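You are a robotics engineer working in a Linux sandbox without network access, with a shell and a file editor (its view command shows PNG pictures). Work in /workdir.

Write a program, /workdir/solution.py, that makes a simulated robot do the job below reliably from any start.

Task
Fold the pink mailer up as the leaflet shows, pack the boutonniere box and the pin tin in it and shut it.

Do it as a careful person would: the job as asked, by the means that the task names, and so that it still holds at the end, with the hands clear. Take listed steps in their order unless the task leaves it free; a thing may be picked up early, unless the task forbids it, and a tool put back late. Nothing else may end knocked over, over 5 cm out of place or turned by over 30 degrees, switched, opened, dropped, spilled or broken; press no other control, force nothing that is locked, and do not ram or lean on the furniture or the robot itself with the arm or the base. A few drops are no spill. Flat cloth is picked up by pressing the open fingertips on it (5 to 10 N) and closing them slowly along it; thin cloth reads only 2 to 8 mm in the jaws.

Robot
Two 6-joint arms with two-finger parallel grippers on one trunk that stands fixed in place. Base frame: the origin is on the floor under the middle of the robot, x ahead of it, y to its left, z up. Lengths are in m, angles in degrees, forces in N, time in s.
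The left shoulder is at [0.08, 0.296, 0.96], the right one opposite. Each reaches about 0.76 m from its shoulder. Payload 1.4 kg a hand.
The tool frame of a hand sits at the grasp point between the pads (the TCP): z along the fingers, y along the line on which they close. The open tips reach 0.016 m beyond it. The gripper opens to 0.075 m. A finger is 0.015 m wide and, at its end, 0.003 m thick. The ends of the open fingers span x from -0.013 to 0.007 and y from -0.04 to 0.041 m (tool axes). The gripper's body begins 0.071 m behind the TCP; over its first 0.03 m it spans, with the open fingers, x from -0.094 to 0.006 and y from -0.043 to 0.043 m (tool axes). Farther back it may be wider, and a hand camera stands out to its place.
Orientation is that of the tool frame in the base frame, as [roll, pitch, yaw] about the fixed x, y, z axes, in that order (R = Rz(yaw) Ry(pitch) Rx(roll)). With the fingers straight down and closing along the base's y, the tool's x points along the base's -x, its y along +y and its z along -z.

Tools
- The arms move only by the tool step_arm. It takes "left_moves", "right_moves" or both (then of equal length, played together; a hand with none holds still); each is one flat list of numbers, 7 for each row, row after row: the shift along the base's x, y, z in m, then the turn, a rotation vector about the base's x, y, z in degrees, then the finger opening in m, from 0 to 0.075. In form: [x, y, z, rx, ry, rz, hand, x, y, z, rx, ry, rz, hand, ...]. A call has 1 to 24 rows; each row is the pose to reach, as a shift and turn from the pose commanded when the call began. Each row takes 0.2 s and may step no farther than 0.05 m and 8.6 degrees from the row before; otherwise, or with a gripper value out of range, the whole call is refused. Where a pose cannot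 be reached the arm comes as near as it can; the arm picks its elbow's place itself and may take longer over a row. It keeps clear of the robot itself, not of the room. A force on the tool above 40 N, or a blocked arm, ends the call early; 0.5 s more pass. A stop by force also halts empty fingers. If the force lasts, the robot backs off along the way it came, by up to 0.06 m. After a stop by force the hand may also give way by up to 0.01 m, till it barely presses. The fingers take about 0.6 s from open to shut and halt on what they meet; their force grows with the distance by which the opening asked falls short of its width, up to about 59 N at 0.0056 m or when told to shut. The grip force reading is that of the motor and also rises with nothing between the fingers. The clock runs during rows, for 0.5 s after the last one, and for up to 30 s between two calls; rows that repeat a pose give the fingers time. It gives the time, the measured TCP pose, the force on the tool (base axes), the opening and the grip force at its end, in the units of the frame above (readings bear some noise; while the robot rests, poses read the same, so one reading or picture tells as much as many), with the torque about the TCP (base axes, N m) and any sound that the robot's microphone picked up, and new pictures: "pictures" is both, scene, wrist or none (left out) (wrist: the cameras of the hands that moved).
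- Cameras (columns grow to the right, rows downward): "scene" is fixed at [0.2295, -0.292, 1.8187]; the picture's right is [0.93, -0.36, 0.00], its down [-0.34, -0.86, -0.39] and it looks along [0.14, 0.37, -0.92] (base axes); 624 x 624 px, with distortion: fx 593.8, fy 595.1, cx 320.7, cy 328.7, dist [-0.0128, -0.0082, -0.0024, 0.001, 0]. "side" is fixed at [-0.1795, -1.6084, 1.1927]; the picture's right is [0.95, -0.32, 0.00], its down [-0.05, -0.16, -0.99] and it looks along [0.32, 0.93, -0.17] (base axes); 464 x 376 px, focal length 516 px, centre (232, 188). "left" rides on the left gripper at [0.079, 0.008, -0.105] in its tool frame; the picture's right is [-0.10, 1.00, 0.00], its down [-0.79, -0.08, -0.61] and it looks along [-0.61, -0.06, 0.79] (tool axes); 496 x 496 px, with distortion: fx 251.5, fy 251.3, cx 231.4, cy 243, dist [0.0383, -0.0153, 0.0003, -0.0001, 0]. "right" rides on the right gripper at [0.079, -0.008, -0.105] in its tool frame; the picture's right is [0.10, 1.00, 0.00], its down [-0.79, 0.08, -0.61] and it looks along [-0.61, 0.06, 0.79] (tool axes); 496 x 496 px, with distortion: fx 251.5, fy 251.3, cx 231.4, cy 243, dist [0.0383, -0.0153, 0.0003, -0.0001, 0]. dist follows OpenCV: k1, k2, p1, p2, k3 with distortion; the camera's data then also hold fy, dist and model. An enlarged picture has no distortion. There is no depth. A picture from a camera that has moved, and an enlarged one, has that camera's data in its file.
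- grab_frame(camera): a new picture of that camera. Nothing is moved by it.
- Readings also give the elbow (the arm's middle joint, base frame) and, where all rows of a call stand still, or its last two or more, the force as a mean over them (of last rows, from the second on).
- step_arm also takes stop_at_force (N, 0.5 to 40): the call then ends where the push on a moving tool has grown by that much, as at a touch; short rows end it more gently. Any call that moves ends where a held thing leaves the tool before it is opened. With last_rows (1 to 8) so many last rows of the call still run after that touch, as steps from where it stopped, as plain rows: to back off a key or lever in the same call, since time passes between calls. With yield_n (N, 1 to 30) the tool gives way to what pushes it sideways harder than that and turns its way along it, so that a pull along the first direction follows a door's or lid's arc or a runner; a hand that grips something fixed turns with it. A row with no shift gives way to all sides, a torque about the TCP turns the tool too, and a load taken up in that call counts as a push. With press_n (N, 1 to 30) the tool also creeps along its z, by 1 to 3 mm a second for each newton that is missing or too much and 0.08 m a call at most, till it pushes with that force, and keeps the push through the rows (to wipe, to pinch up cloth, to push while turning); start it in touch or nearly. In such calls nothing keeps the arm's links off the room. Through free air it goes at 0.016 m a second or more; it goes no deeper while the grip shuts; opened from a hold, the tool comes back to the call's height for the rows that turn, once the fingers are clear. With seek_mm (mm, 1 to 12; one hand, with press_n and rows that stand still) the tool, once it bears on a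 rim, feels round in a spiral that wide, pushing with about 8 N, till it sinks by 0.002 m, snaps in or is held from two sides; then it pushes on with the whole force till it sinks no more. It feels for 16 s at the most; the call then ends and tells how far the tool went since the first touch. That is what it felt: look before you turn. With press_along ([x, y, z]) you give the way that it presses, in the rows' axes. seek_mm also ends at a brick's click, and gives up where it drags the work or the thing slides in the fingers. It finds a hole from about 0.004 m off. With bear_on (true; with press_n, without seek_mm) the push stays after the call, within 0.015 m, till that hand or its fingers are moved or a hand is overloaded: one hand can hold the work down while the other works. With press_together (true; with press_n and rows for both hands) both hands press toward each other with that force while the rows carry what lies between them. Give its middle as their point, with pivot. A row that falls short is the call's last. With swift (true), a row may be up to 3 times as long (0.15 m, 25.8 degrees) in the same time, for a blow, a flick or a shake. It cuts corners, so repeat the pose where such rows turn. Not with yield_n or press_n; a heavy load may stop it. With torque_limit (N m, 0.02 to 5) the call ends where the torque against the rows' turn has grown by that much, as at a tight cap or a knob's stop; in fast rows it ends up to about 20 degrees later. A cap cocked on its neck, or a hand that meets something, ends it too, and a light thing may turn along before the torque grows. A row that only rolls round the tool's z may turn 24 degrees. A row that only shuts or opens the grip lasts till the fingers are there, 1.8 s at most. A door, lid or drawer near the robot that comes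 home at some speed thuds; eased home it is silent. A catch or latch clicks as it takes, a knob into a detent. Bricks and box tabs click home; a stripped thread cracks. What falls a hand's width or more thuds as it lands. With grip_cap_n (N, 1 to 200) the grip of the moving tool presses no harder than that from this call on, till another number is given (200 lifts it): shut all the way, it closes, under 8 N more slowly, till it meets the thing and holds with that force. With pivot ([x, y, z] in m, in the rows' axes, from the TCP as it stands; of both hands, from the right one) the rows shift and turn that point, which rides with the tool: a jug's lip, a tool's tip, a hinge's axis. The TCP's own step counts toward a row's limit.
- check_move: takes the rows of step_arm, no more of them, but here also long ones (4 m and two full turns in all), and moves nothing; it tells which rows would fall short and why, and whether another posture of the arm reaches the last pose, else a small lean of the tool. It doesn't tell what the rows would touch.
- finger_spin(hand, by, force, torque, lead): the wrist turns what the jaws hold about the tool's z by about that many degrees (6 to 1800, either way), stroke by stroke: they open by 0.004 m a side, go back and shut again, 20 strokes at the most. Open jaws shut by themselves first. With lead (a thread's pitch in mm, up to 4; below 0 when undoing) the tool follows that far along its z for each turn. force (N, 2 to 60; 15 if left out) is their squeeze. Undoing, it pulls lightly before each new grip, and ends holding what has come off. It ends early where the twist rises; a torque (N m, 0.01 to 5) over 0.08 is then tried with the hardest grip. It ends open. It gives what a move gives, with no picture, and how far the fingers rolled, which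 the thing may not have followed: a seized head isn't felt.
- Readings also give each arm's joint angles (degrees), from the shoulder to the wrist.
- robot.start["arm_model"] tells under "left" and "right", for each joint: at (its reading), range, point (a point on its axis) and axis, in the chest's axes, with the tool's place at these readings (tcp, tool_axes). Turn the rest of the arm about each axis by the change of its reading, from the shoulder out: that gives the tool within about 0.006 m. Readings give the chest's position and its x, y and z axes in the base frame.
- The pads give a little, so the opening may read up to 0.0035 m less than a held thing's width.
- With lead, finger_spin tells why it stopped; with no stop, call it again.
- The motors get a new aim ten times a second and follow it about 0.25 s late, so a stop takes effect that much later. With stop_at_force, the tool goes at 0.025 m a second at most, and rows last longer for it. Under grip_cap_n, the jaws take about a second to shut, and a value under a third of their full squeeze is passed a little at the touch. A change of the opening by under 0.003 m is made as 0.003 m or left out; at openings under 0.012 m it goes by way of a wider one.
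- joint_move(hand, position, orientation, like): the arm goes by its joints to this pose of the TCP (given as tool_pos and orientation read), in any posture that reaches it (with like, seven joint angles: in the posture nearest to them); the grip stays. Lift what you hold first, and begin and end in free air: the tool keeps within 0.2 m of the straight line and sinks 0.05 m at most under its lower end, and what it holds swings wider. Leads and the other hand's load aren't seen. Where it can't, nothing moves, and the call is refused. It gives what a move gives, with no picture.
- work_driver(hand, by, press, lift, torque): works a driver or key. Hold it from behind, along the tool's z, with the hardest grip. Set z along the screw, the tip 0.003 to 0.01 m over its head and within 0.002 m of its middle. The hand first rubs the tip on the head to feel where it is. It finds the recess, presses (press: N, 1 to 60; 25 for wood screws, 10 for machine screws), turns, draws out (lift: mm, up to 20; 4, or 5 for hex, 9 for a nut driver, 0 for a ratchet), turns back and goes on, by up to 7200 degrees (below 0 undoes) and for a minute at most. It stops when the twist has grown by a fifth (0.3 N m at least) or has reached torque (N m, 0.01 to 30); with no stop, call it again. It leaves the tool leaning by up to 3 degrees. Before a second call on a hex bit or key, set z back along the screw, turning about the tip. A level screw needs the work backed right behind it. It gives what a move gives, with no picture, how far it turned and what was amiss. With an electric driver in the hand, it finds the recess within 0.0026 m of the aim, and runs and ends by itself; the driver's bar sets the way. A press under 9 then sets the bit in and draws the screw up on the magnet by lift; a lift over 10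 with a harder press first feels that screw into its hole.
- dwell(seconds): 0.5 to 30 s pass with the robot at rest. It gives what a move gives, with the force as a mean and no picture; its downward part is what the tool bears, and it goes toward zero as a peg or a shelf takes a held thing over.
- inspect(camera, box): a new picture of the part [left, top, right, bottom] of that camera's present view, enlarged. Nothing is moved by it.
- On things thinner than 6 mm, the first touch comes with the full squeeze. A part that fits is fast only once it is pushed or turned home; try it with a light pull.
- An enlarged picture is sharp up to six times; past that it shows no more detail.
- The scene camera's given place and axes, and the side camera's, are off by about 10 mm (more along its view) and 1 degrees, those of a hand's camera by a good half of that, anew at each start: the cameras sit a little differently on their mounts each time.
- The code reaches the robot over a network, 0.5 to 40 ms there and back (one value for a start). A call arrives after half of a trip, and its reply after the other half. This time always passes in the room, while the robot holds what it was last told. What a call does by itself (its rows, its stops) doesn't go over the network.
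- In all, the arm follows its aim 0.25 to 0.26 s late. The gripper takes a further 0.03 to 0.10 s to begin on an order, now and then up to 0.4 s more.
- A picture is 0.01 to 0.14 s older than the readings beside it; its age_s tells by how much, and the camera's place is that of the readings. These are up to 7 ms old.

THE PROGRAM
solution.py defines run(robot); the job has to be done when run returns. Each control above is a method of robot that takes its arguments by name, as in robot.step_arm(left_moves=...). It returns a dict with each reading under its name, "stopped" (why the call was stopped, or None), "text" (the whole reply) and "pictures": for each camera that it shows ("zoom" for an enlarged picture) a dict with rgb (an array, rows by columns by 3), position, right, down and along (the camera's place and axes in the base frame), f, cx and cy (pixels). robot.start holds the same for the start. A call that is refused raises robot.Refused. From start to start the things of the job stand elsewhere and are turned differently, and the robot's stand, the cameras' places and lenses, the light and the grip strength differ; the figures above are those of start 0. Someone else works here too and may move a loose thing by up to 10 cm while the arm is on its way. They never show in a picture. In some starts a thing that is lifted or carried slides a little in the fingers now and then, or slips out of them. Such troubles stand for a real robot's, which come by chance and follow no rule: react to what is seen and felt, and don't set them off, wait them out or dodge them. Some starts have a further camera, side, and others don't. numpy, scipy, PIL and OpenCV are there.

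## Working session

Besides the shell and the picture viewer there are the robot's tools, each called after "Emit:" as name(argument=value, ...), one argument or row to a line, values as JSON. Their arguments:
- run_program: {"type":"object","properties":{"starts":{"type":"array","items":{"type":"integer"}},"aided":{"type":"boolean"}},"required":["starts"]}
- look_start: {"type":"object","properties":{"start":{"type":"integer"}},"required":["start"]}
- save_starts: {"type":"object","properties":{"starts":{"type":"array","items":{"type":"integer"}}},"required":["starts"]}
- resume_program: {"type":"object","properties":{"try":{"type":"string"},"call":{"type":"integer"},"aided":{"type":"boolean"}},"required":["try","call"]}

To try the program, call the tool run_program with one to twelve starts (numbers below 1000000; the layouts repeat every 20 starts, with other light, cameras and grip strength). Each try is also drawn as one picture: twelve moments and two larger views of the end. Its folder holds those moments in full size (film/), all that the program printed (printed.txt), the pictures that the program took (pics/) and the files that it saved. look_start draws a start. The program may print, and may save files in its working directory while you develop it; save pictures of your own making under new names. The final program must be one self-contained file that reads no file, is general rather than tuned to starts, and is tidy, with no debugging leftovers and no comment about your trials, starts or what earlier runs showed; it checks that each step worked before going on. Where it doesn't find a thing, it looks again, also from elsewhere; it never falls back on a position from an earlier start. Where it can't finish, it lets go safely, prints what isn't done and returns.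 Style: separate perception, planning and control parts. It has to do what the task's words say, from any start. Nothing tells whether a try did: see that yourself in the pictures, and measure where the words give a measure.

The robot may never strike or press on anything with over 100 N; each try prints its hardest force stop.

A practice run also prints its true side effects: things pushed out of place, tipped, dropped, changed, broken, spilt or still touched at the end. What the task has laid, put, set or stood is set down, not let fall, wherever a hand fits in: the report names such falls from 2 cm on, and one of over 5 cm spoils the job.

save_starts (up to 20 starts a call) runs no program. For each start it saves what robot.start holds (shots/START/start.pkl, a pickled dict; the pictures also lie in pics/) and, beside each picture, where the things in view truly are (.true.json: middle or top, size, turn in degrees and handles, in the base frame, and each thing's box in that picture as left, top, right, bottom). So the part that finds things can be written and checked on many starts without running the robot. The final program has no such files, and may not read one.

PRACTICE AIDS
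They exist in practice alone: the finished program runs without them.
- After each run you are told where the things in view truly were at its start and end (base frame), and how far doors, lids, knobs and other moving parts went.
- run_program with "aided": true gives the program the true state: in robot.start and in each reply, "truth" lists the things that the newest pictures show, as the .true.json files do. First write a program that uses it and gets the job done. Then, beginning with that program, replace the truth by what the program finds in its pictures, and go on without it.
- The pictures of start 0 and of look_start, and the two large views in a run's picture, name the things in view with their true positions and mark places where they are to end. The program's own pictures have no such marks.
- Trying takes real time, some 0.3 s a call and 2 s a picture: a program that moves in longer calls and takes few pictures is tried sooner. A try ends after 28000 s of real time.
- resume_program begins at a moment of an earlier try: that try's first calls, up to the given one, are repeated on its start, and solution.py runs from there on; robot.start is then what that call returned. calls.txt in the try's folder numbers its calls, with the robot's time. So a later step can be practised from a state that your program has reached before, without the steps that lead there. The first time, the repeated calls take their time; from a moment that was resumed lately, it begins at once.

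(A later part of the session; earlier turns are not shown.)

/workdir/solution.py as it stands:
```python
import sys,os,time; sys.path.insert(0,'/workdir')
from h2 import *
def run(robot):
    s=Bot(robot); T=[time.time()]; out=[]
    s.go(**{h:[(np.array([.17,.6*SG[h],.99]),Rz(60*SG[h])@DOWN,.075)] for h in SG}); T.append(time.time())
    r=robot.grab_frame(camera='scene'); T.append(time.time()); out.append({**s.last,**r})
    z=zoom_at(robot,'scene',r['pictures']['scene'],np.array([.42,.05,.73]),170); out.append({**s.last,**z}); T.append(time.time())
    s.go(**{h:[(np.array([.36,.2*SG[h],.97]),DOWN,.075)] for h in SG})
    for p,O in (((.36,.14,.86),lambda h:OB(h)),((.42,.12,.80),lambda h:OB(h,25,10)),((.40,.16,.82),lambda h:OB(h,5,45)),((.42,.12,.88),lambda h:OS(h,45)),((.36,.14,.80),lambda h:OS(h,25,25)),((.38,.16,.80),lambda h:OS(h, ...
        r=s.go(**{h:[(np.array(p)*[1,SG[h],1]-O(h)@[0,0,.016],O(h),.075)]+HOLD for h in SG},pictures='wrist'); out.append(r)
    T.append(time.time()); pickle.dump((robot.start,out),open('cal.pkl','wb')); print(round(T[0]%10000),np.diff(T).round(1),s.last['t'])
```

```bash
cd /workdir; cat exp.py; cat lib.py | head -150
```

```text
from vis0 import *
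from tips import tip_offset
def skew(t): return np.array([[0,-t[2],t[1]],[t[2],0,-t[0]],[-t[1],t[0],0]])
def feats(K,q,pc=None):
    p,R,Ps,As,Ts=K.fk(q,True); pc=p if pc is None else pc
    Js=np.vstack([np.cross(As,pc-Ps).T,As.T])
    com=[(Ps[1]+Ps[2])/2,(Ps[2]+Ps[3])/2,(Ps[3]+Ps[4])/2,Ps[5],p+R@[-0.04,0,-0.1]]; ms=[1.2,1.0,0.4,0.4,0.6]
    G=np.array([sum(ms[k]*np.cross(com[k]-Ps[j],[0,0,-9.8])@As[j] for k in range(max(j-1,0),5)) for j in range(6)])
    M=np.zeros((6,6)); M[:3,:3]=R; M[3:,3:]=R
    B=np.eye(6); B[:3,3:]=-skew(pc-Ps[0])
    return np.hstack([M,Js,Js*G*0.3,B*([.1]*3+[.3]*3)])
def makecal(sn):
    res=pickle.load(open(f'fit{sn}.pkl','rb')); st,out=pickle.load(open(f'runs/011_start{sn}/cal.pkl','rb')); cal={}
    for h in ('left','right'):
        K=Kin(st,h); A=[];b=[]
        for hh,r,c,c2,n,m,C in res:
            if hh!=h: continue
            q=np.array(r[h+'_joint angles'])[J]; pc=np.array(c['position']); e=np.r_[c2['position']-pc,np.radians(logR(camR(c2).T@camR(c)))]
            W=np.linalg.cholesky(np.linalg.inv(C+np.diag([1e-3]*3+[3e-3]*3)**2)).T; A.append(W@feats(K,q,pc)); b.append(W@e)
        A=np.array(A);b=np.array(b); w=np.ones(len(A)); sg=np.r_[[.005]*3,[.01]*3,[0.03]*18]
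        for it in range(4):
            x=np.linalg.lstsq(np.vstack([(A*w[:,None,None]).reshape(-1,24),np.diag(1/sg)]),np.r_[(b*w[:,None]).ravel(),np.zeros(24)],rcond=None)[0]
            w=1/np.sqrt(1+((b-A@x)**2).sum(1)/6)
        O=[tip_offset(r['pictures'][h],np.array(r[h+'_tool_pos']),rpy(r[h+'_orientation']),r[h+'_width']) for hh,r in out if hh==h]
        cal[h]=(x,np.median([o for o in O if o is not None],0))
    pickle.dump(cal,open(f'cal{sn}.pkl','wb'))
class X(Bot):
    """true-frame control in mailer coordinates (mm), tip = fingertip centre"""
    def __init__(s,robot):
        super().__init__(robot); sn=startno(); s.st0=pickle.load(open(f'/workdir/shots/{sn}/start.pkl','rb'))
        s.cal=pickle.load(open(f'/workdir/cal{sn}.pkl','rb')); s.K={h:Kin(s.st0,h) for h in s.cal}
        cwd=os.getcwd(); os.chdir('/workdir'); s.c,s.RM=exactM(sn); os.chdir(cwd); s.c0,s.RM0=s.c.copy(),s.RM.copy(); s.T0=truth({'truth':__import__('json').load(open(f'/workdir/shots/{sn}/pics/000_scene.true.json'))['things']})['pink mailer']
        s.T={}; s.track()
    def track(s):
        m=truth(s.last).get('pink mailer')
        if m: s.c=s.c0+np.r_[np.array(m['centre'][:2])-s.T0['centre'][:2],0]; s.RM=Rz(m['yaw']-s.T0['yaw'])@s.RM0
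    def W(s,x,y,z): return s.c+s.RM@np.array([x,y,z])/1000
    def true(s,h,p,R,q):
        x,t=s.cal[h]; m=np.array([0.079,0.008 if h=='left' else -0.008,-0.105]); pc=p+R@m
        e=feats(s.K[h],q,pc)@x; R2=rv(np.degrees(e[3:]))@R
        return pc+e[:3]-R2@(m+t),R2
    def q(s,h): return np.array(s.last[h+'_joint angles'])[J]
    def P(s,h,tip,RR,w,f=0):
        """f=-1/+1: the pad of the finger on that side of tool y; 0: centre"""
        R=s.RM@RR; p=s.W(*tip)-R@[0,f*w/2,0.016]; pc,Rc=p,R; q=s.q(h)
        for it in range(3):
            q,e=s.K[h].ik(pc,Rc,q); pt,Rt=s.true(h,pc,Rc,q); pc=pc+p-pt; Rc=R@Rt.T@Rc
        if e>2e-3: print('IK',h,np.round(tip),round(e,3),q.round())
        return (pc,Rc,w)
    def tip(s,h,f=0):
        p,R=s.true(h,*s.pose(h),s.q(h)); return s.RM.T@(p+R@[0,f*s.last[h+'_width']/2,0.016]-s.c)*1000
    def F(s,h): return s.RM.T@np.array(s.last[h+'_wrist_force'])
    def st(s,tag,h=None,f=0):
        print(tag,*([s.tip(h,f).round(1),s.F(h).round()] if h else []),state(s.last).split('|')[0])
    def side(s,m,half): return zoom_at(s.r,'side',s.st0['pictures']['side'],s.W(*m),half)
    def scene(s,m,half):
        r=zoom_at(s.r,'scene',s.st0['pictures']['scene'],s.W(*m),half)
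        return r
if __name__=='__main__':
    makecal(3); makecal(14)
import numpy as np, pickle, time, re
np.set_printoptions(suppress=True,linewidth=160)
from scipy.spatial.transform import Rotation as Rot
def rv(v): return Rot.from_rotvec(np.radians(v)).as_matrix()
def Rx(a): return rv([a,0,0])
def Ry(a): return rv([0,a,0])
def Rz(a): return rv([0,0,a])
def rpy(o): return Rot.from_euler('xyz',o,degrees=True).as_matrix()
def torpy(R): return Rot.from_matrix(R).as_euler('xyz',degrees=True)
def logR(R): return np.degrees(Rot.from_matrix(R).as_rotvec())
DOWN=np.diag([-1.,1,-1])
J=[0,1,3,4,5,6]
class Kin:
    def __init__(s,start,side):
        m=start['arm_model'][side]
        s.q0=np.array(m['at'])[J]; s.lim=np.array(m['range'])[J]
        s.P=np.array(m['point'])[J]+[0,0,0.96]; s.A=np.array(m['axis'])[J]; s.A/=np.linalg.norm(s.A,axis=1)[:,None]
        s.p0=np.array(m['tcp'])+[0,0,0.96]; s.R0=Rot.from_matrix(np.array(m['tool_axes']).T).as_matrix()
    def fk(s,q,full=False):
        R=np.eye(3); t=np.zeros(3); Ps=[];As=[];Ts=[]
        for i in range(6):
            Ps.append(R@s.P[i]+t); As.append(R@s.A[i])
            Ri=rv(s.A[i]*(q[i]-s.q0[i]))
            t=t+R@(s.P[i]-Ri@s.P[i]); R=R@Ri; Ts.append((R,t))
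        if full: return R@s.p0+t,R@s.R0,np.array(Ps),np.array(As),Ts
        return R@s.p0+t,R@s.R0
    def ik(s,p,R,q=None):
        q=np.array(s.q0 if q is None else q,float)
        for it in range(60):
            pp,RR,Ps,As,_=s.fk(q,True)
            e=np.r_[p-pp,0.2*np.radians(logR(R@RR.T))]
            if np.linalg.norm(e)<1e-4: break
            Jm=np.vstack([np.cross(As,pp-Ps).T,0.2*As.T])
            dq=np.degrees(np.linalg.solve(Jm.T@Jm+1e-5*np.eye(6),Jm.T@e))
            dq*=min(1,20/np.abs(dq).max())
            q=np.clip(q+dq,s.lim[:,0],s.lim[:,1])
        return q,np.linalg.norm(e)
class Bot:
    def __init__(s,robot,cmd=None):
        s.r=robot; s.last=robot.start; s.log=[]
        s.cmd=cmd or {h:[np.array(s.last[h+'_tool_pos']),rpy(s.last[h+'_orientation']),min(0.075,s.last[h+'_width'])] for h in ('left','right')}
    def pose(s,h): return np.array(s.last[h+'_tool_pos']),rpy(s.last[h+'_orientation'])
    def dense(s,h,way,step,ang):
        p,R,w=s.cmd[h]; out=[]
        for (p1,R1,w1) in way:
            p1=p if p1 is None else np.array(p1,float); R1=R if R1 is None else R1; w1=w if w1 is None else w1
            d=logR(R1@R.T); n=max(1,int(np.ceil(max(np.linalg.norm(p1-p)/step,np.linalg.norm(d)/ang))))
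            for k in range(1,n+1): out.append((p+(p1-p)*k/n,rv(d*k/n)@R,w+(w1-w)*k/n))
            p,R,w=p1,R1,w1
        return out
    def go(s,left=None,right=None,step=0.04,ang=8,pictures=None,**kw):
        D={h:s.dense(h,w,step,ang) for h,w in (('left',left),('right',right)) if w}
        n=max(len(d) for d in D.values())
        for h in D: D[h]+= [D[h][-1]]*(n-len(D[h]))
        for i in range(0,n,24):
            a={}
            for h in D:
                p,R,w=s.cmd[h]
                a[h+'_moves']=[float(x) for (p1,R1,w1) in D[h][i:i+24] for x in (*(p1-p),*logR(R1@R.T),min(0.075,max(0,w1)))]
            if pictures and i+24>=n: a['pictures']=pictures
            r=s.r.step_arm(**a,**kw); s.last=r
            for h in D: s.cmd[h]=list(D[h][i:i+24][-1])
            odd=[l for l in r['text'].split('\n') if not re.match(r'(t:|left_|right_|chest|stops so far|left joints allow|right joints allow)',l)]
            if odd: print('NOTE',' / '.join(odd)[:160])
            if r['stopped'] or any('row ' in l for l in odd):
                for h in D: s.cmd[h][0],s.cmd[h][1]=s.pose(h)
                break
        return r
    def show(s,h,tag=''):
        p,R=s.pose(h); c=s.cmd[h]
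        print(tag,h,'t',s.last['t'],'p',np.round(p,4),'err',np.round((p-c[0])*1000,1),'rot',np.round(logR(R@c[1].T),1),'F',s.last[h+'_wrist_force'],'w',s.last[h+'_width'],'g',s.last[h+'_grip_force'])
def truth(r): return {t['name'].replace('pink mailer ',''):t for t in r.get('truth',[])}
import cv2
def camR(c): return np.array([c['right'],c['down'],c['along']],float)
def project(c,P):
    d=(np.atleast_2d(P)-np.array(c['position']))@camR(c).T
    x=d[:,0]/d[:,2]; y=d[:,1]/d[:,2]
    if 'dist' in c:
        k1,k2,p1,p2,k3=c['dist']; r=x*x+y*y; g=1+k1*r+k2*r*r+k3*r**3
        x,y=x*g+2*p1*x*y+p2*(r+2*x*x),y*g+p1*(r+2*y*y)+2*p2*x*y
    return np.c_[c['cx']+c['f']*x,c['cy']+c.get('fy',c['f'])*y]
def zoom_at(robot,cam,c,P,half):
    u,v=project(c,P)[0]; H,W=c['rgb'].shape[:2]; hv=half*H/W
    u=np.clip(u,half,W-half); v=np.clip(v,hv,H-hv)
    return robot.inspect(camera=cam,box=[int(u-half),int(v-hv),int(u+half),int(v+hv)])
def Mframe(T):
    m=T['pink mailer']; return np.array(m['centre'][:2]+[0.73]),Rz(m['yaw']+90)
import os,re
def startno(): return int(re.search(r'start(\d+)',os.getcwd()).group(1))
SH={'outer wall':'O','inner wall':'I','wall top':'T','front ear':'FE','back ear':'BE','lid wing':'W','front wall':'F','back wall':'B','tuck flap':'K','left ':'l','right ':'r'}
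def short(k):
    for a,b in SH.items(): k=k.replace(a,b)
    return k
def state(r):
    T=truth(r); m=T.get('pink mailer',{})
    return ' '.join(f"{short(k)}={v['now']:.0f}" for k,v in sorted(T.items()) if 'now' in v and abs(v['now'])>0.4)+f" | {m.get('centre')} {m.get('yaw')} {m.get('tilt')}"
def tcp(tip,R): return tip-R@[0,0,0.016]
```

```bash
cd /workdir; for r in 027 030 033 035 042 043 044; do d=$(ls -d runs/${r}_* | head -1); echo "=== $d"; cat $d/solution.py; done
```

```text
=== runs/027_start3
import sys,os; sys.path.insert(0,'/workdir')
from ops import *
def run(robot):
    b=Y(robot)
    b.mv(L,[(b.cmd[L][0]+[0,0.1,0],None,None)]); b.look()
    ratchet(b,'lW',L,(180,63),(0,1),OB(L,30),.070,ups=(24,30,30)); b.look()
    ratchet(b,'F',L,(-49,30),(-1,0),OS(L,0),.072); b.look()
    b.hover(L,(0,150,100),OB(L),.075); b.look()
    ratchet(b,'rI',R,(0,-152),(0,-1),OB(R,10),.070); b.look()
    b.save()
=== runs/030_start3
import sys,os; sys.path.insert(0,'/workdir')
from ops import *
def run(robot):
    b=Y(robot); b.look()
    b.mv(L,[b.P(L,(110,200,100),OB(L,5,55),0)]); park(b,L); lift(b,R); b.mv(R,[b.P(R,(-60,-140,150),OB(R,30,10),.075)])
    slide(b,R,(.41,0.0),0,OB(R,35),(-5,0))
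    b.hover(R,(-20,-140,150),OB(R,15,25),0); b.look()
    RR=OS(L,0,30); w=.05; f=int(-np.sign(RR[0,1]))
    b.hold(R,(0,-140),OB(R,15,25))
    T=lambda p: b.P(L,p,RR,w,f)
    y=25
    b.hover(L,(-135,y,25),RR,w,f); b.mv(L,[T((-135,y,4.5)),T((-112,y,4.5))],step=0.005,pictures='wrist'); b.st('under',L,f)
    ax=np.array([np.sin(np.radians(30)),0,-np.cos(np.radians(30))])
    arc=lambda a: np.array([-56.4-63*np.cos(np.radians(a)),y,63*np.sin(np.radians(a))])+ax*np.interp(a,[15,60],[13,20])
    for A in ((20,25,30,35),(40,50,60),(70,80,90,100),(110,120,130),(135,140),(145,)):
        b.mv(L,[T(arc(a)) for a in A],step=0.01,pictures='wrist'); b.st(A[-1],L,f)
    b.side((0,0,50),60); b.last=robot.dwell(seconds=6)
    b.mv(L,[T(arc(a)) for a in range(140,50,-10)],step=0.015,pictures='wrist'); b.st('rest',L,f); lift(b,L,120); b.side((0,0,50),70)
    b.save()
=== runs/033_start3
import sys,os; sys.path.insert(0,'/workdir')
from ops import *
def run(robot):
    b=Y(robot); b.A.update(F=13); b.look(); lift(b,R); b.hover(R,(-20,-200,150),OB(R),.075)
    movebox(b,R,(.54,-.22),-45)
    b.hover(R,(-20,-160,150),OS(R,30,8),0); b.look()
    t=25; RR=OS(L,18,t); w=.035; f=int(-np.sign(RR[0,1]))
    b.hold(R,(24,-62),OS(R,32,8),F=24)
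    T=lambda p: b.P(L,p,RR,w,f)
    y=68; ax=RR[:,2]; a0=b.A['F']; e=(place({'F':a0},'F',[-121,y,0])[2]-6)/-ax[2]
    arc=lambda a,d=0,e=e: place({'F':a},'F',[-121-d,y,0])+ax*e
    p=arc(a0); print(p,e)
    b.hover(L,p+[-15,0,20],RR,w,f); b.mv(L,[T(p+[-15,0,0]),T(p)],step=0.005,pictures='wrist'); b.st('under',L,f)
    for A in ((20,25,30,35),(40,50,60),(70,80,90,100),(110,120,130),(135,140),(145,)):
        b.mv(L,[T(arc(a,0,e+np.interp(a,[60,110],[0,12]))) for a in A],step=0.01,pictures='wrist'); b.st(A[-1],L,f); guard(b)
    b.side((0,0,50),60); b.last=robot.dwell(seconds=6)
    b.mv(L,[T(arc(a,0,20)) for a in range(140,50,-10)],step=0.015,pictures='wrist'); b.st('rest',L,f); lift(b,L,120); b.side((0,0,50),70)
    b.save()
=== runs/035_start3
import sys,os; sys.path.insert(0,'/workdir')
from ops import *
def run(robot):
    b=Y(robot); b.A.update(F=20); b.look()
    RR=OB(L,5,50); T=lambda p: b.P(L,p,RR,0)
    arc=lambda a,r=102,y=86:(56.4+r*np.cos(np.radians(a))+7*np.sin(np.radians(a)),y,r*np.sin(np.radians(a))-5*np.cos(np.radians(a)))
    b.hover(L,arc(45,60,190),RR,0,zs=120)
    b.hold(R,(0,-143),OB(R,15,25),F=24)
    b.mv(L,[T(arc(45,60,50))],step=0.015)
    for A in ((55,70,85,100),(110,120,130),(140,150),(160,),(170,),(180,)):
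        b.mv(L,[T(arc(a,60,50)) for a in A],step=0.01,pictures='wrist'); b.st(A[-1],L); guard(b)
    b.side((0,0,50),90); b.last=robot.dwell(seconds=8); b.mv(L,HOLD,pictures='wrist'); b.st('held',L)
    b.mv(L,[T(arc(a,60,50)) for a in range(170,40,-10)]+[T(arc(45,60,190))],step=0.015,pictures='wrist'); b.st('rest',L)
    park(b,L); b.unhold(); b.hover(R,(-130,-60,100),OS(R,0,28),.03); b.look()
    e=gripF(b,R,-40)
    for A in ((70,80,90),(100,110)):
        b.mv(R,[b.G(a,e) for a in A],step=.01,ang=4,grip_cap_n=25,pictures='wrist'); b.st(A[-1],R)
    b.last=robot.dwell(seconds=5); b.mv(R,[b.G(a,e) for a in (100,90)],pictures='wrist'); b.st('90',R); b.side((0,0,50),70)
    b.save()
=== runs/042_start3
import sys,os; sys.path.insert(0,'/workdir')
from ops import *
def run(robot):
    b=Y(robot); b.look(); RR=OB(R,30,0); b.mv(R,[b.P(R,b.tip(R)-RR[:,2]*100,RR,.03)],step=.015); park(b,R)
    letgo(b,L,OB(L,29,7)); park(b,L); b.look()
    holdin(b,R); unwing(b,L); letgo(b,R,OB(R,29,7)); park(b,R); b.look()
    for i in range(3):
        prise2(b,'lI',L,(-33,151),(0,1),OB(L,15),.072,up=30)
        if b.A['lI']>13: break
    park(b,L); b.look(); holdin(b,R); roll(b,L); park(b,L); letgo(b,R,OB(R,29,7)); park(b,R); b.look(); b.st('end'); b.save()
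=== runs/043_start3
import sys,os; sys.path.insert(0,'/workdir')
from ops import *
def run(robot):
    b=Y(robot); b.look(); holdin(b,R); roll(b,L); park(b,L); letgo(b,R,OB(R,29,7)); park(b,R); b.look(); b.st('end'); b.save()
=== runs/044_start3
import sys,os; sys.path.insert(0,'/workdir')
from ops import *
def run(robot):
    b=Y(robot); b.look()
    for i in range(2):
        prise2(b,'lI',L,(-33,155),(0,1),OB(L,15),.070,up=32); b.look()
        if b.A['lI']>13: break
    park(b,L); b.look(); holdin(b,R); roll(b,L); park(b,L); letgo(b,R,OB(R,29,10)); park(b,R); b.look(); b.st('end'); b.save()
```

View /workdir/v/a.png

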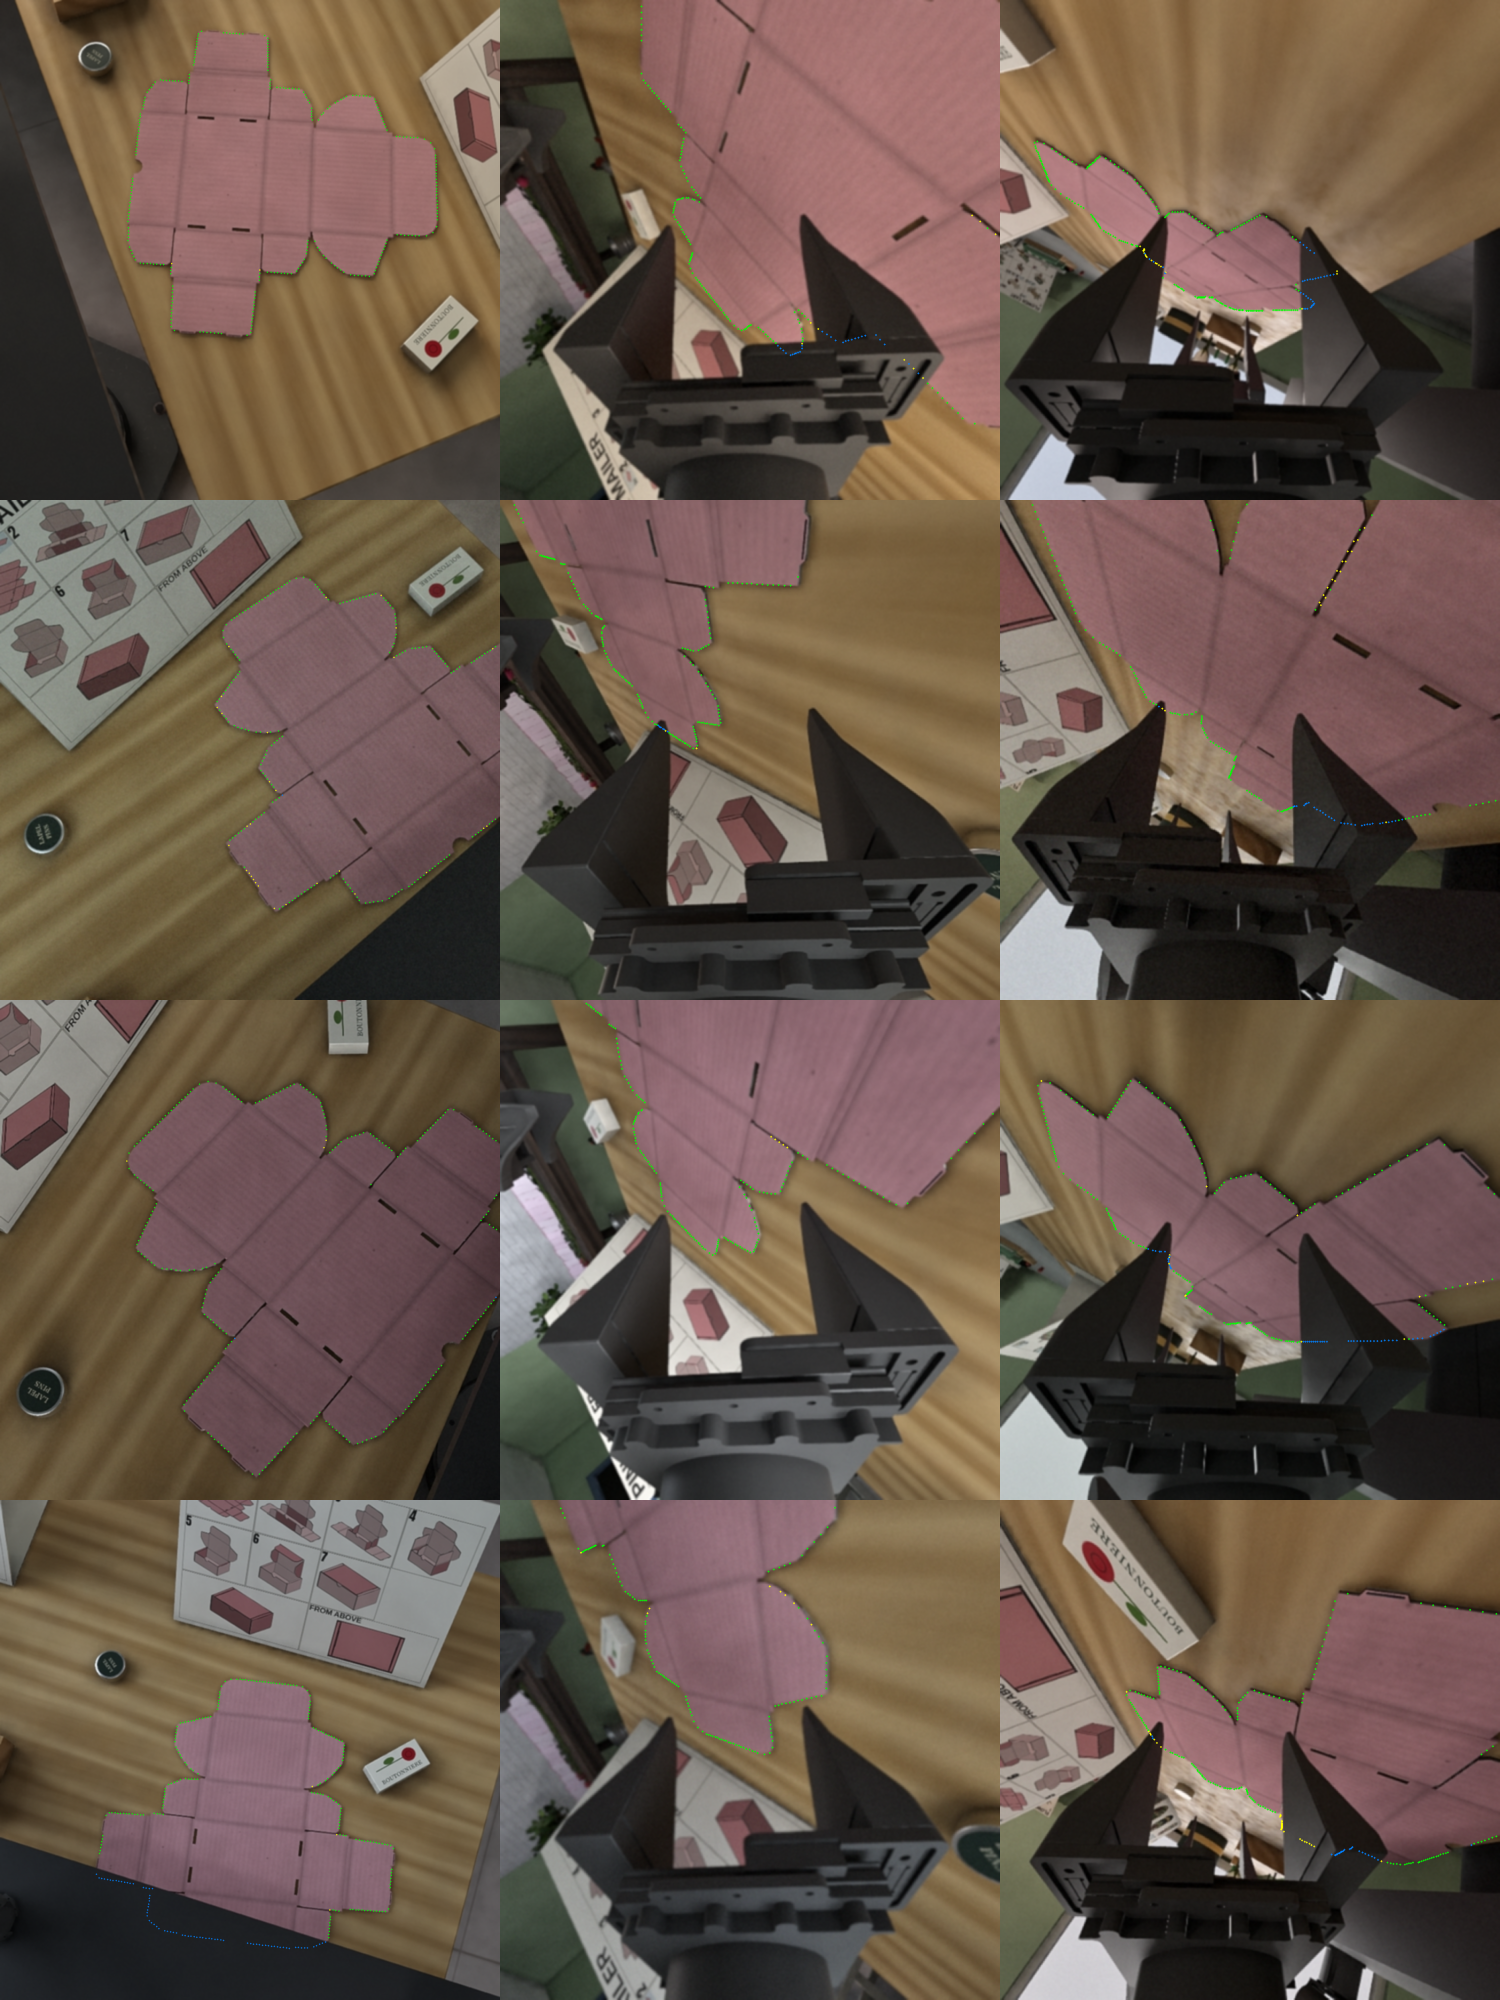

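```bash
cd /workdir; for r in 029 031 032 037 039 040 047 049 053 056; do d=$(ls -d runs/${r}_* | head -1); echo "=== $d"; tail -n +3 $d/solution.py; done; cat clear.py; cat lay.py; cat top.py
```

```text
=== runs/029_start3
def run(robot):
    b=Y(robot); b.look()
    RR=OB(L,5,55); w=0
    b.hover(L,(180,150,25),RR,w); b.look()
    b.hold(R,(-10,-10),OS(R,10,15))
    T=lambda p: b.P(L,p,RR,w)
    b.mv(L,[T((178,143,6)),T((176,115,6)),T((172,102,8)),T((162,88,15))],step=0.006,pictures='wrist'); b.st('under',L)
    arc=lambda a,r=102,y=86:(56.4+r*np.cos(np.radians(a))+7*np.sin(np.radians(a)),y,r*np.sin(np.radians(a)))
    for A in ((18,25,35,45),(55,65,75,85,95)):
        b.mv(L,[T(arc(a)) for a in A],step=0.015,pictures='wrist'); b.st(A[-1],L)
    b.last=robot.dwell(seconds=3)
    b.mv(L,[T(arc(a)) for a in (80,65,50,35,25)],step=0.015,pictures='wrist'); b.st('back',L); guard(b)
    b.unhold(); b.look(); b.hold(R,(0,-143),OB(R,15,25))
    b.mv(L,[T(arc(25,88,55))],step=0.015)
    for A in ((40,55,70,85,100),(110,120,130),(135,140,145,150),(155,160)):
        b.mv(L,[T(arc(a,85,55)) for a in A],step=0.015,pictures='wrist'); b.st(A[-1],L)
    b.side((0,0,50),90); b.last=robot.dwell(seconds=6)
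    b.mv(L,[T(arc(a,85,55)) for a in range(150,60,-10)],step=0.015,pictures='wrist'); b.st('rest',L); b.side((0,0,80),90)
    b.save()
=== runs/031_start3
def run(robot):
    b=Y(robot); b.look()
    b.mv(L,[b.P(L,(110,200,100),OB(L,5,55),0)]); park(b,L); lift(b,R); b.mv(R,[b.P(R,(-60,-140,150),OS(R),.06)])
    slide(b,R,(.41,0.0),0,OS(R),(-18,-10),w=.06)
    assert b.c[0]>.395
    b.hover(R,(-20,-140,150),OB(R,15,25),0); b.look()
    RR=OS(L,0,30); w=.05; f=int(-np.sign(RR[0,1]))
    b.hold(R,(0,-140),OB(R,15,25))
    T=lambda p: b.P(L,p,RR,w,f)
    y=25
    b.hover(L,(-135,y,25),RR,w,f); b.mv(L,[T((-135,y,4.5)),T((-112,y,4.5))],step=0.005,pictures='wrist'); b.st('under',L,f)
    ax=np.array([np.sin(np.radians(30)),0,-np.cos(np.radians(30))])
    arc=lambda a: np.array([-56.4-63*np.cos(np.radians(a)),y,63*np.sin(np.radians(a))])+ax*np.interp(a,[15,60],[13,20])
    for A in ((20,25,30,35),(40,50,60),(70,80,90,100),(110,120,130),(135,140),(145,)):
        b.mv(L,[T(arc(a)) for a in A],step=0.01,pictures='wrist'); b.st(A[-1],L,f)
    b.side((0,0,50),60); b.last=robot.dwell(seconds=6)
    b.mv(L,[T(arc(a)) for a in range(140,50,-10)],step=0.015,pictures='wrist'); b.st('rest',L,f); lift(b,L,120); b.side((0,0,50),70)
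    b.save()
=== runs/032_start3
def run(robot):
    b=Y(robot); b.look(); lift(b,R); b.hover(R,(-20,-200,150),OB(R),.075)
    movebox(b,R,(.54,-.22),-45)
    b.hover(R,(-20,-160,150),OB(R,15,25),0); b.look()
    t=25; RR=OS(L,0,t); w=.05; f=int(-np.sign(RR[0,1]))
    b.hold(R,(0,-140),OB(R,15,25))
    T=lambda p: b.P(L,p,RR,w,f)
    y=25
    b.hover(L,(-130,y,25),RR,w,f); b.mv(L,[T((-130,y,4.5)),T((-113,y,4.5))],step=0.005,pictures='wrist'); b.st('under',L,f)
    ax=np.array([np.sin(np.radians(t)),0,-np.cos(np.radians(t))])
    arc=lambda a: np.array([-56.4-61*np.cos(np.radians(a)),y,61*np.sin(np.radians(a))])+ax*np.interp(a,[15,60],[12,20])
    for A in ((20,25,30,35),(40,50,60),(70,80,90,100),(110,120,130),(135,140),(145,)):
        b.mv(L,[T(arc(a)) for a in A],step=0.01,pictures='wrist'); b.st(A[-1],L,f)
    b.side((0,0,50),60); b.last=robot.dwell(seconds=6)
    b.mv(L,[T(arc(a)) for a in range(140,50,-10)],step=0.015,pictures='wrist'); b.st('rest',L,f); lift(b,L,120); b.side((0,0,50),70)
    b.save()
=== runs/037_start3
def run(robot):
    b=Y(robot); b.look()
    b.hover(R,(10,-60,60),OS(R,30,8),0,zs=150)
    b.hold(R,(26,-38),OS(R,30,8),F=26)
    foldF(b,L,60,150,30)
    park(b,L); b.unhold(); b.look(); b.st('end'); b.save()
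    b.hold(R,(0,-45),OS(R,25,0),F=24)
    foldE(b,L,'F'); foldE(b,L,'B'); b.side((0,0,40),80)
    park(b,L); b.unhold(); park(b,R); b.look(); b.st('end'); b.save()
=== runs/039_start3
def run(robot):
    b=Bot(robot); out=[]; p0,R0=b.pose(R)
    Os=[OB(R),OB(R,30,7),OS(R,0,0),OS(R,28,28),OS(R,0,30),ORI(R,42,42,-12),ORI(R,20,50,30),ORI(R,0,50,0),OB(R,45,0)]
    for i,RR in enumerate(Os):
        for y,z in ((-.05,.75),(-.13,.75),(-.05,.82)):
            rows=[]; xs=np.arange(.42,.12,-.0135)
            for p in [(.42,y,.9)]+[(x,y,z) for x in xs]: rows+=[*(np.array(p)-RR@[0,0,.016]-p0),*logR(RR@R0.T),0.]
            r=robot.check_move(right_moves=[float(v) for v in rows]); out.append((RR,y,z,xs,r['text']))
            if i==1 and y==-.13: print({k:str(v)[:500] for k,v in r.items() if k!='pictures'})
    pickle.dump(out,open('probe.pkl','wb'))
=== runs/040_start3
def run(robot):
    b=Y(robot); b.look()
    RR=OB(L,29,7); xy=(-7,42); b.hover(L,np.array([*xy,3])-RR[:,2]*90,RR,0,zs=130); b.mv(L,[b.P(L,np.array([*xy,3])-RR[:,2]*15,RR,0)],step=.012)
    z=b.touch(L,(*xy,6),RR,0); b.mv(L,[b.P(L,(*xy,z-.5),RR,0,0,(0,0,-22*k)) for k in (.4,.7,1)],pictures='wrist'); b.st('hold',L); b.track(); b.held=(L,xy,RR,0)
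    foldE(b,R,'F'); foldE(b,R,'B')
    b.mv(R,[b.P(R,(0,-200,150),OB(R,10,30),0)]); b.mv(R,[b.P(R,(0,-200,290),OS(R,38,12),0)])
    touchB(b,R); touchF(b,R); b.save(); print('CALLMARK',b.last['t'])
    roll(b,R)
=== runs/047_start3
def run(robot):
    b=Y(robot); b.look(); b.st('s'); roll(b,L); park(b,L); b.cmd[R][0]=b.cmd[R][0]-[0,0,.012]; letgo(b,R,OB(R,29,10)); park(b,R); b.look(); b.st('end'); b.save()
=== runs/049_start3
def run(robot):
    b=Y(robot); b.look(); carryF(b,R,(.425,-.01),0)
    pack(b,R,'boutonniere box',(0,-22),OB(R,35,0),13,.054,24); pack(b,L,'pin tin',(2,35),OS(L,15,2),11,.055,18)
    grabF(b,R,15); foldW(b,L); dropF(b,R); grabF(b,L,15); foldW(b,R); dropF(b,L); b.st('end'); b.save()
=== runs/053_start3
def run(robot):
    b=Y(robot); b.look(); pressT(b,R); creaseK(b,L); shut(b,L); unT(b,R); b.last=robot.dwell(seconds=20); b.look(); b.st('end'); b.save()
=== runs/056_start3
def run(robot):
    s=Y(robot); s.look(); s.st('0'); h=L
    RR=OB(h,15,15); top=lambda a: place(dict(B=90.5,L=a),'L',[215,0,0])+[0,0,2]; s.hover(h,top(75)+[0,0,15],RR,0,zs=150)
    for a,F in ((80,2),(84,4),(87,5),(90,6),(90,9),(90,13),(90,18)):
        s.mv(h,[s.P(h,top(a),RR,0,0,(0,0,-F))],step=.004,pictures='wrist'); s.look(); s.st(f'{a} {F}',h); print(s.last.get('heard'))
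    s.last=s.r.dwell(seconds=10)
    s.mv(h,[s.P(h,top(90)+[0,0,5],RR,0)],step=.005); s.mv(h,[s.P(h,top(90)+[0,0,70],RR,0)]); s.sync(h); park(s,h); s.look(); s.st('shut'); s.last=s.r.dwell(seconds=30); s.look(); s.st('end'); s.scene((0,0,60),60)
from h2 import *
def sdf(P,w):
    """P: points in tool axes, mm, origin tip centre"""
    x,y,d=P[:,0],np.abs(P[:,1]),-P[:,2]
    def box(*c):
        c=np.array(c); return np.where(c.max(0)>0,np.linalg.norm(np.maximum(c,0),axis=0),c.max(0))
    fl=np.interp(d,[0,40,58],[6,46,94]); th=np.interp(d,[0,28,70],[2,7,25])
    sl=np.where(d<40,.707,np.where(d<58,.35,1)); y1=y-w/2
    fin=box(x-6,(-x-fl)*sl,-y1,(y1-th)*.95,-d,d-82)
    return np.min([fin,box(x-6,-94-x,y-42,80-d,d-105),box(np.hypot(x+44,y)-32,105-d,d-260),box(-44-x,x-70,y-8,138-d,d-152),box(65-x,x-105,y-20,118-d,d-152)],0)
PTS={}
for k,v in PAN.items():
    poly=np.array(v[3]); E=[]
    for a,b in zip(poly,np.roll(poly,-1,0)): E+=list(np.linspace(a,b,int(np.linalg.norm(b-a)/1.5)+2))
    g=np.mgrid[poly[:,0].min():poly[:,0].max():3,poly[:,1].min():poly[:,1].max():3].reshape(2,-1).T
    p=np.vstack([E,g[inpoly(poly,g)]]); PTS[k]=np.vstack([np.c_[p,np.full(len(p),z)] for z in (0,3)])
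def gaps(A,tip,RR,w=0,f=0,lim=12):
    Fr=frames(A); c=np.array(tip,float)-RR@[0,f*w/2,0]; out={}
    for k,(Rk,t) in Fr.items():
        P=(PTS[k]@Rk.T+t-c)@RR; s=sdf(P,w); i=s.argmin()
        if s[i]<lim: out[k]=f'{s[i]:.0f}@d{-P[i,2]:.0f}'
    C=cloud(w)@RR.T+c
    if C[:,2].min()<lim: out['tab']=f'{C[:,2].min():.0f}'
    return out
def handgap(a,b):
    (t1,R1,w1),(t2,R2,w2)=a,b
    return min(sdf((cloud(w1)@R1.T+t1-np.array(t2))@R2,w2).min(),sdf((cloud(w2)@R2.T+t2-np.array(t1))@R1,w1).min())
def board(tip,RR,w,xc=413):
    c=cloud(w); C=c@RR.T+tip+[xc,0,730]; return (np.linalg.norm(np.maximum(np.c_[C[:,0]-150,np.abs(C[:,2]-848)-20],0),axis=1)-np.where(c[:,0]>20,10,35)).min()
ST=pickle.load(open('/workdir/shots/3/start.pkl','rb')); KK={h:Kin(ST,h) for h in (L,R)}
def ik(h,tip,RR):
    r=[ik1(h,tip,RR,x,y) for x,y in ((405,25*SG[h]),(445,-25*SG[h]))]
    return min(r,key=lambda t:-1 if 'F' in t else float(t[1:]))
def ik1(h,tip,RR,xc,yc):
    K=KK[h]; p=(np.array(tip)+[xc,yc,730])/1000-RR@[0,0,.016]; q,e=K.ik(p,RR)
    return f"m{np.minimum(q-K.lim[:,0],K.lim[:,1]-q).min():.0f}"+(f' FAIL{e*1000:.0f}' if e>1e-3 else '')
def rep(tag,A,h,tip,RR,w=0,f=0,other=None):
    c=np.array(tip,float)-RR@[0,f*w/2,0]
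    print(tag,np.round(tip).astype(int),ik(h,c,RR),f'bd{board(c,RR,w):.0f}',*( [f'hand{handgap((c,RR,w),other):.0f}'] if other else []),' '.join(f'{k}:{v}' for k,v in gaps(A,tip,RR,w,f).items()))
def rack(tip,RR,w,yc=0):
    C=cloud(w)@RR.T+tip+[415,yc,730]; return np.linalg.norm(np.maximum(np.c_[C[:,0]-420,352-C[:,1],C[:,2]-882],0),axis=1).min()
from h2 import *
import glob,json
LAY=[]
for sn in range(20):
    T={}
    for f in glob.glob(f'/workdir/shots/{sn}/pics/*.true.json'):
        for t in json.load(open(f))['things']: T[t['name']]=t
    c,RM=exactM(sn); LAY.append((c,RM,T.get('boutonniere box'),T.get('pin tin')))
st0=pickle.load(open('/workdir/shots/0/start.pkl','rb')); KK={h:Kin(st0,h) for h in (L,R)}
def reach(h,c,RM,tip,RR,w=0,f=0,q=None):
    Rw=RM@RR; p=c+RM@np.array(tip)/1000-Rw@[0,f*w/2,.016]; K=KK[h]
    if q is None:
        az=np.degrees(np.arctan2(p[1]-.296*SG[h],p[0]-.08)); q=np.array([-az,50,70,60,90,0.])
    q,e=K.ik(p,Rw,q)
    C=p+Rw@[0,0,.016]+cloud(w*1000)@Rw.T/1000; m=(C[:,2]>.82)&(C[:,2]<.90)
    return e<1e-3 and q[2]>20 and (not m.any() or C[m,0].min()>.155),q
if __name__=='__main__':
    print(KK[L].lim.T,KK[L].q0)
    for sn,(c,RM,bx,tn) in enumerate(LAY):
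        loc=lambda t:(RM.T@(np.array(t['centre'])-c)*1000)[:2].round() if t else None
        out=''
        for s in (1,-1):
          for h in (L,R):
            ok=[bk for bk in (0,15,30,45) if all(reach(h,c,RM,(175,63*s,0),Rx(a*s)@OB(h,bk),.075,-s)[0] for a in (0,30))]
            out+=f' {"lr"[s<0]}W/{h[0]}:{ok[0] if ok else "-":>2}'
        print(sn,c[:2].round(3),round(np.degrees(np.arctan2(RM[1,0],RM[0,0]))),'box',loc(bx),bx and round((bx['yaw']-np.degrees(np.arctan2(RM[1,0],RM[0,0])))%180),'tin',loc(tn),out)
from vis0 import *
import json
from PIL import Image
ims=[]
for sn in range(20):
    st=pickle.load(open(f'shots/{sn}/start.pkl','rb')); c=st['pictures']['scene']
    xs=np.arange(0.95,0.0,-0.0025); ys=np.arange(0.65,-0.5,-0.0025)
    P=np.stack(np.broadcast_arrays(xs[:,None],ys[None],0.73),-1)
    uv=project(c,P.reshape(-1,3)).reshape(*P.shape[:2],2).astype(np.float32)
    im=cv2.remap(c['rgb'],uv[...,0],uv[...,1],cv2.INTER_LINEAR)
    for x in np.arange(0.1,0.95,0.1):
        r=int((0.95-x)/0.0025); im[r,::4]=(0,255,255)
        cv2.putText(im,f'{x:.1f}',(0,r),0,0.35,(255,255,0))
    for y in np.arange(-0.4,0.65,0.2): im[::4,int((0.65-y)/0.0025)]=(0,255,255) if abs(y)>0.01 else (255,0,0)
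    cm,RM=exactM(sn); cv2.putText(im,f'{sn}: {cm[0]:.3f} {cm[1]:.3f} {np.degrees(np.arctan2(RM[1,0],RM[0,0])):.0f}',(30,12),0,0.5,(255,255,255))
    ims.append(im)
Image.fromarray(np.vstack([np.hstack(ims[i:i+4]) for i in range(0,20,4)])).save('v/a.png')
```

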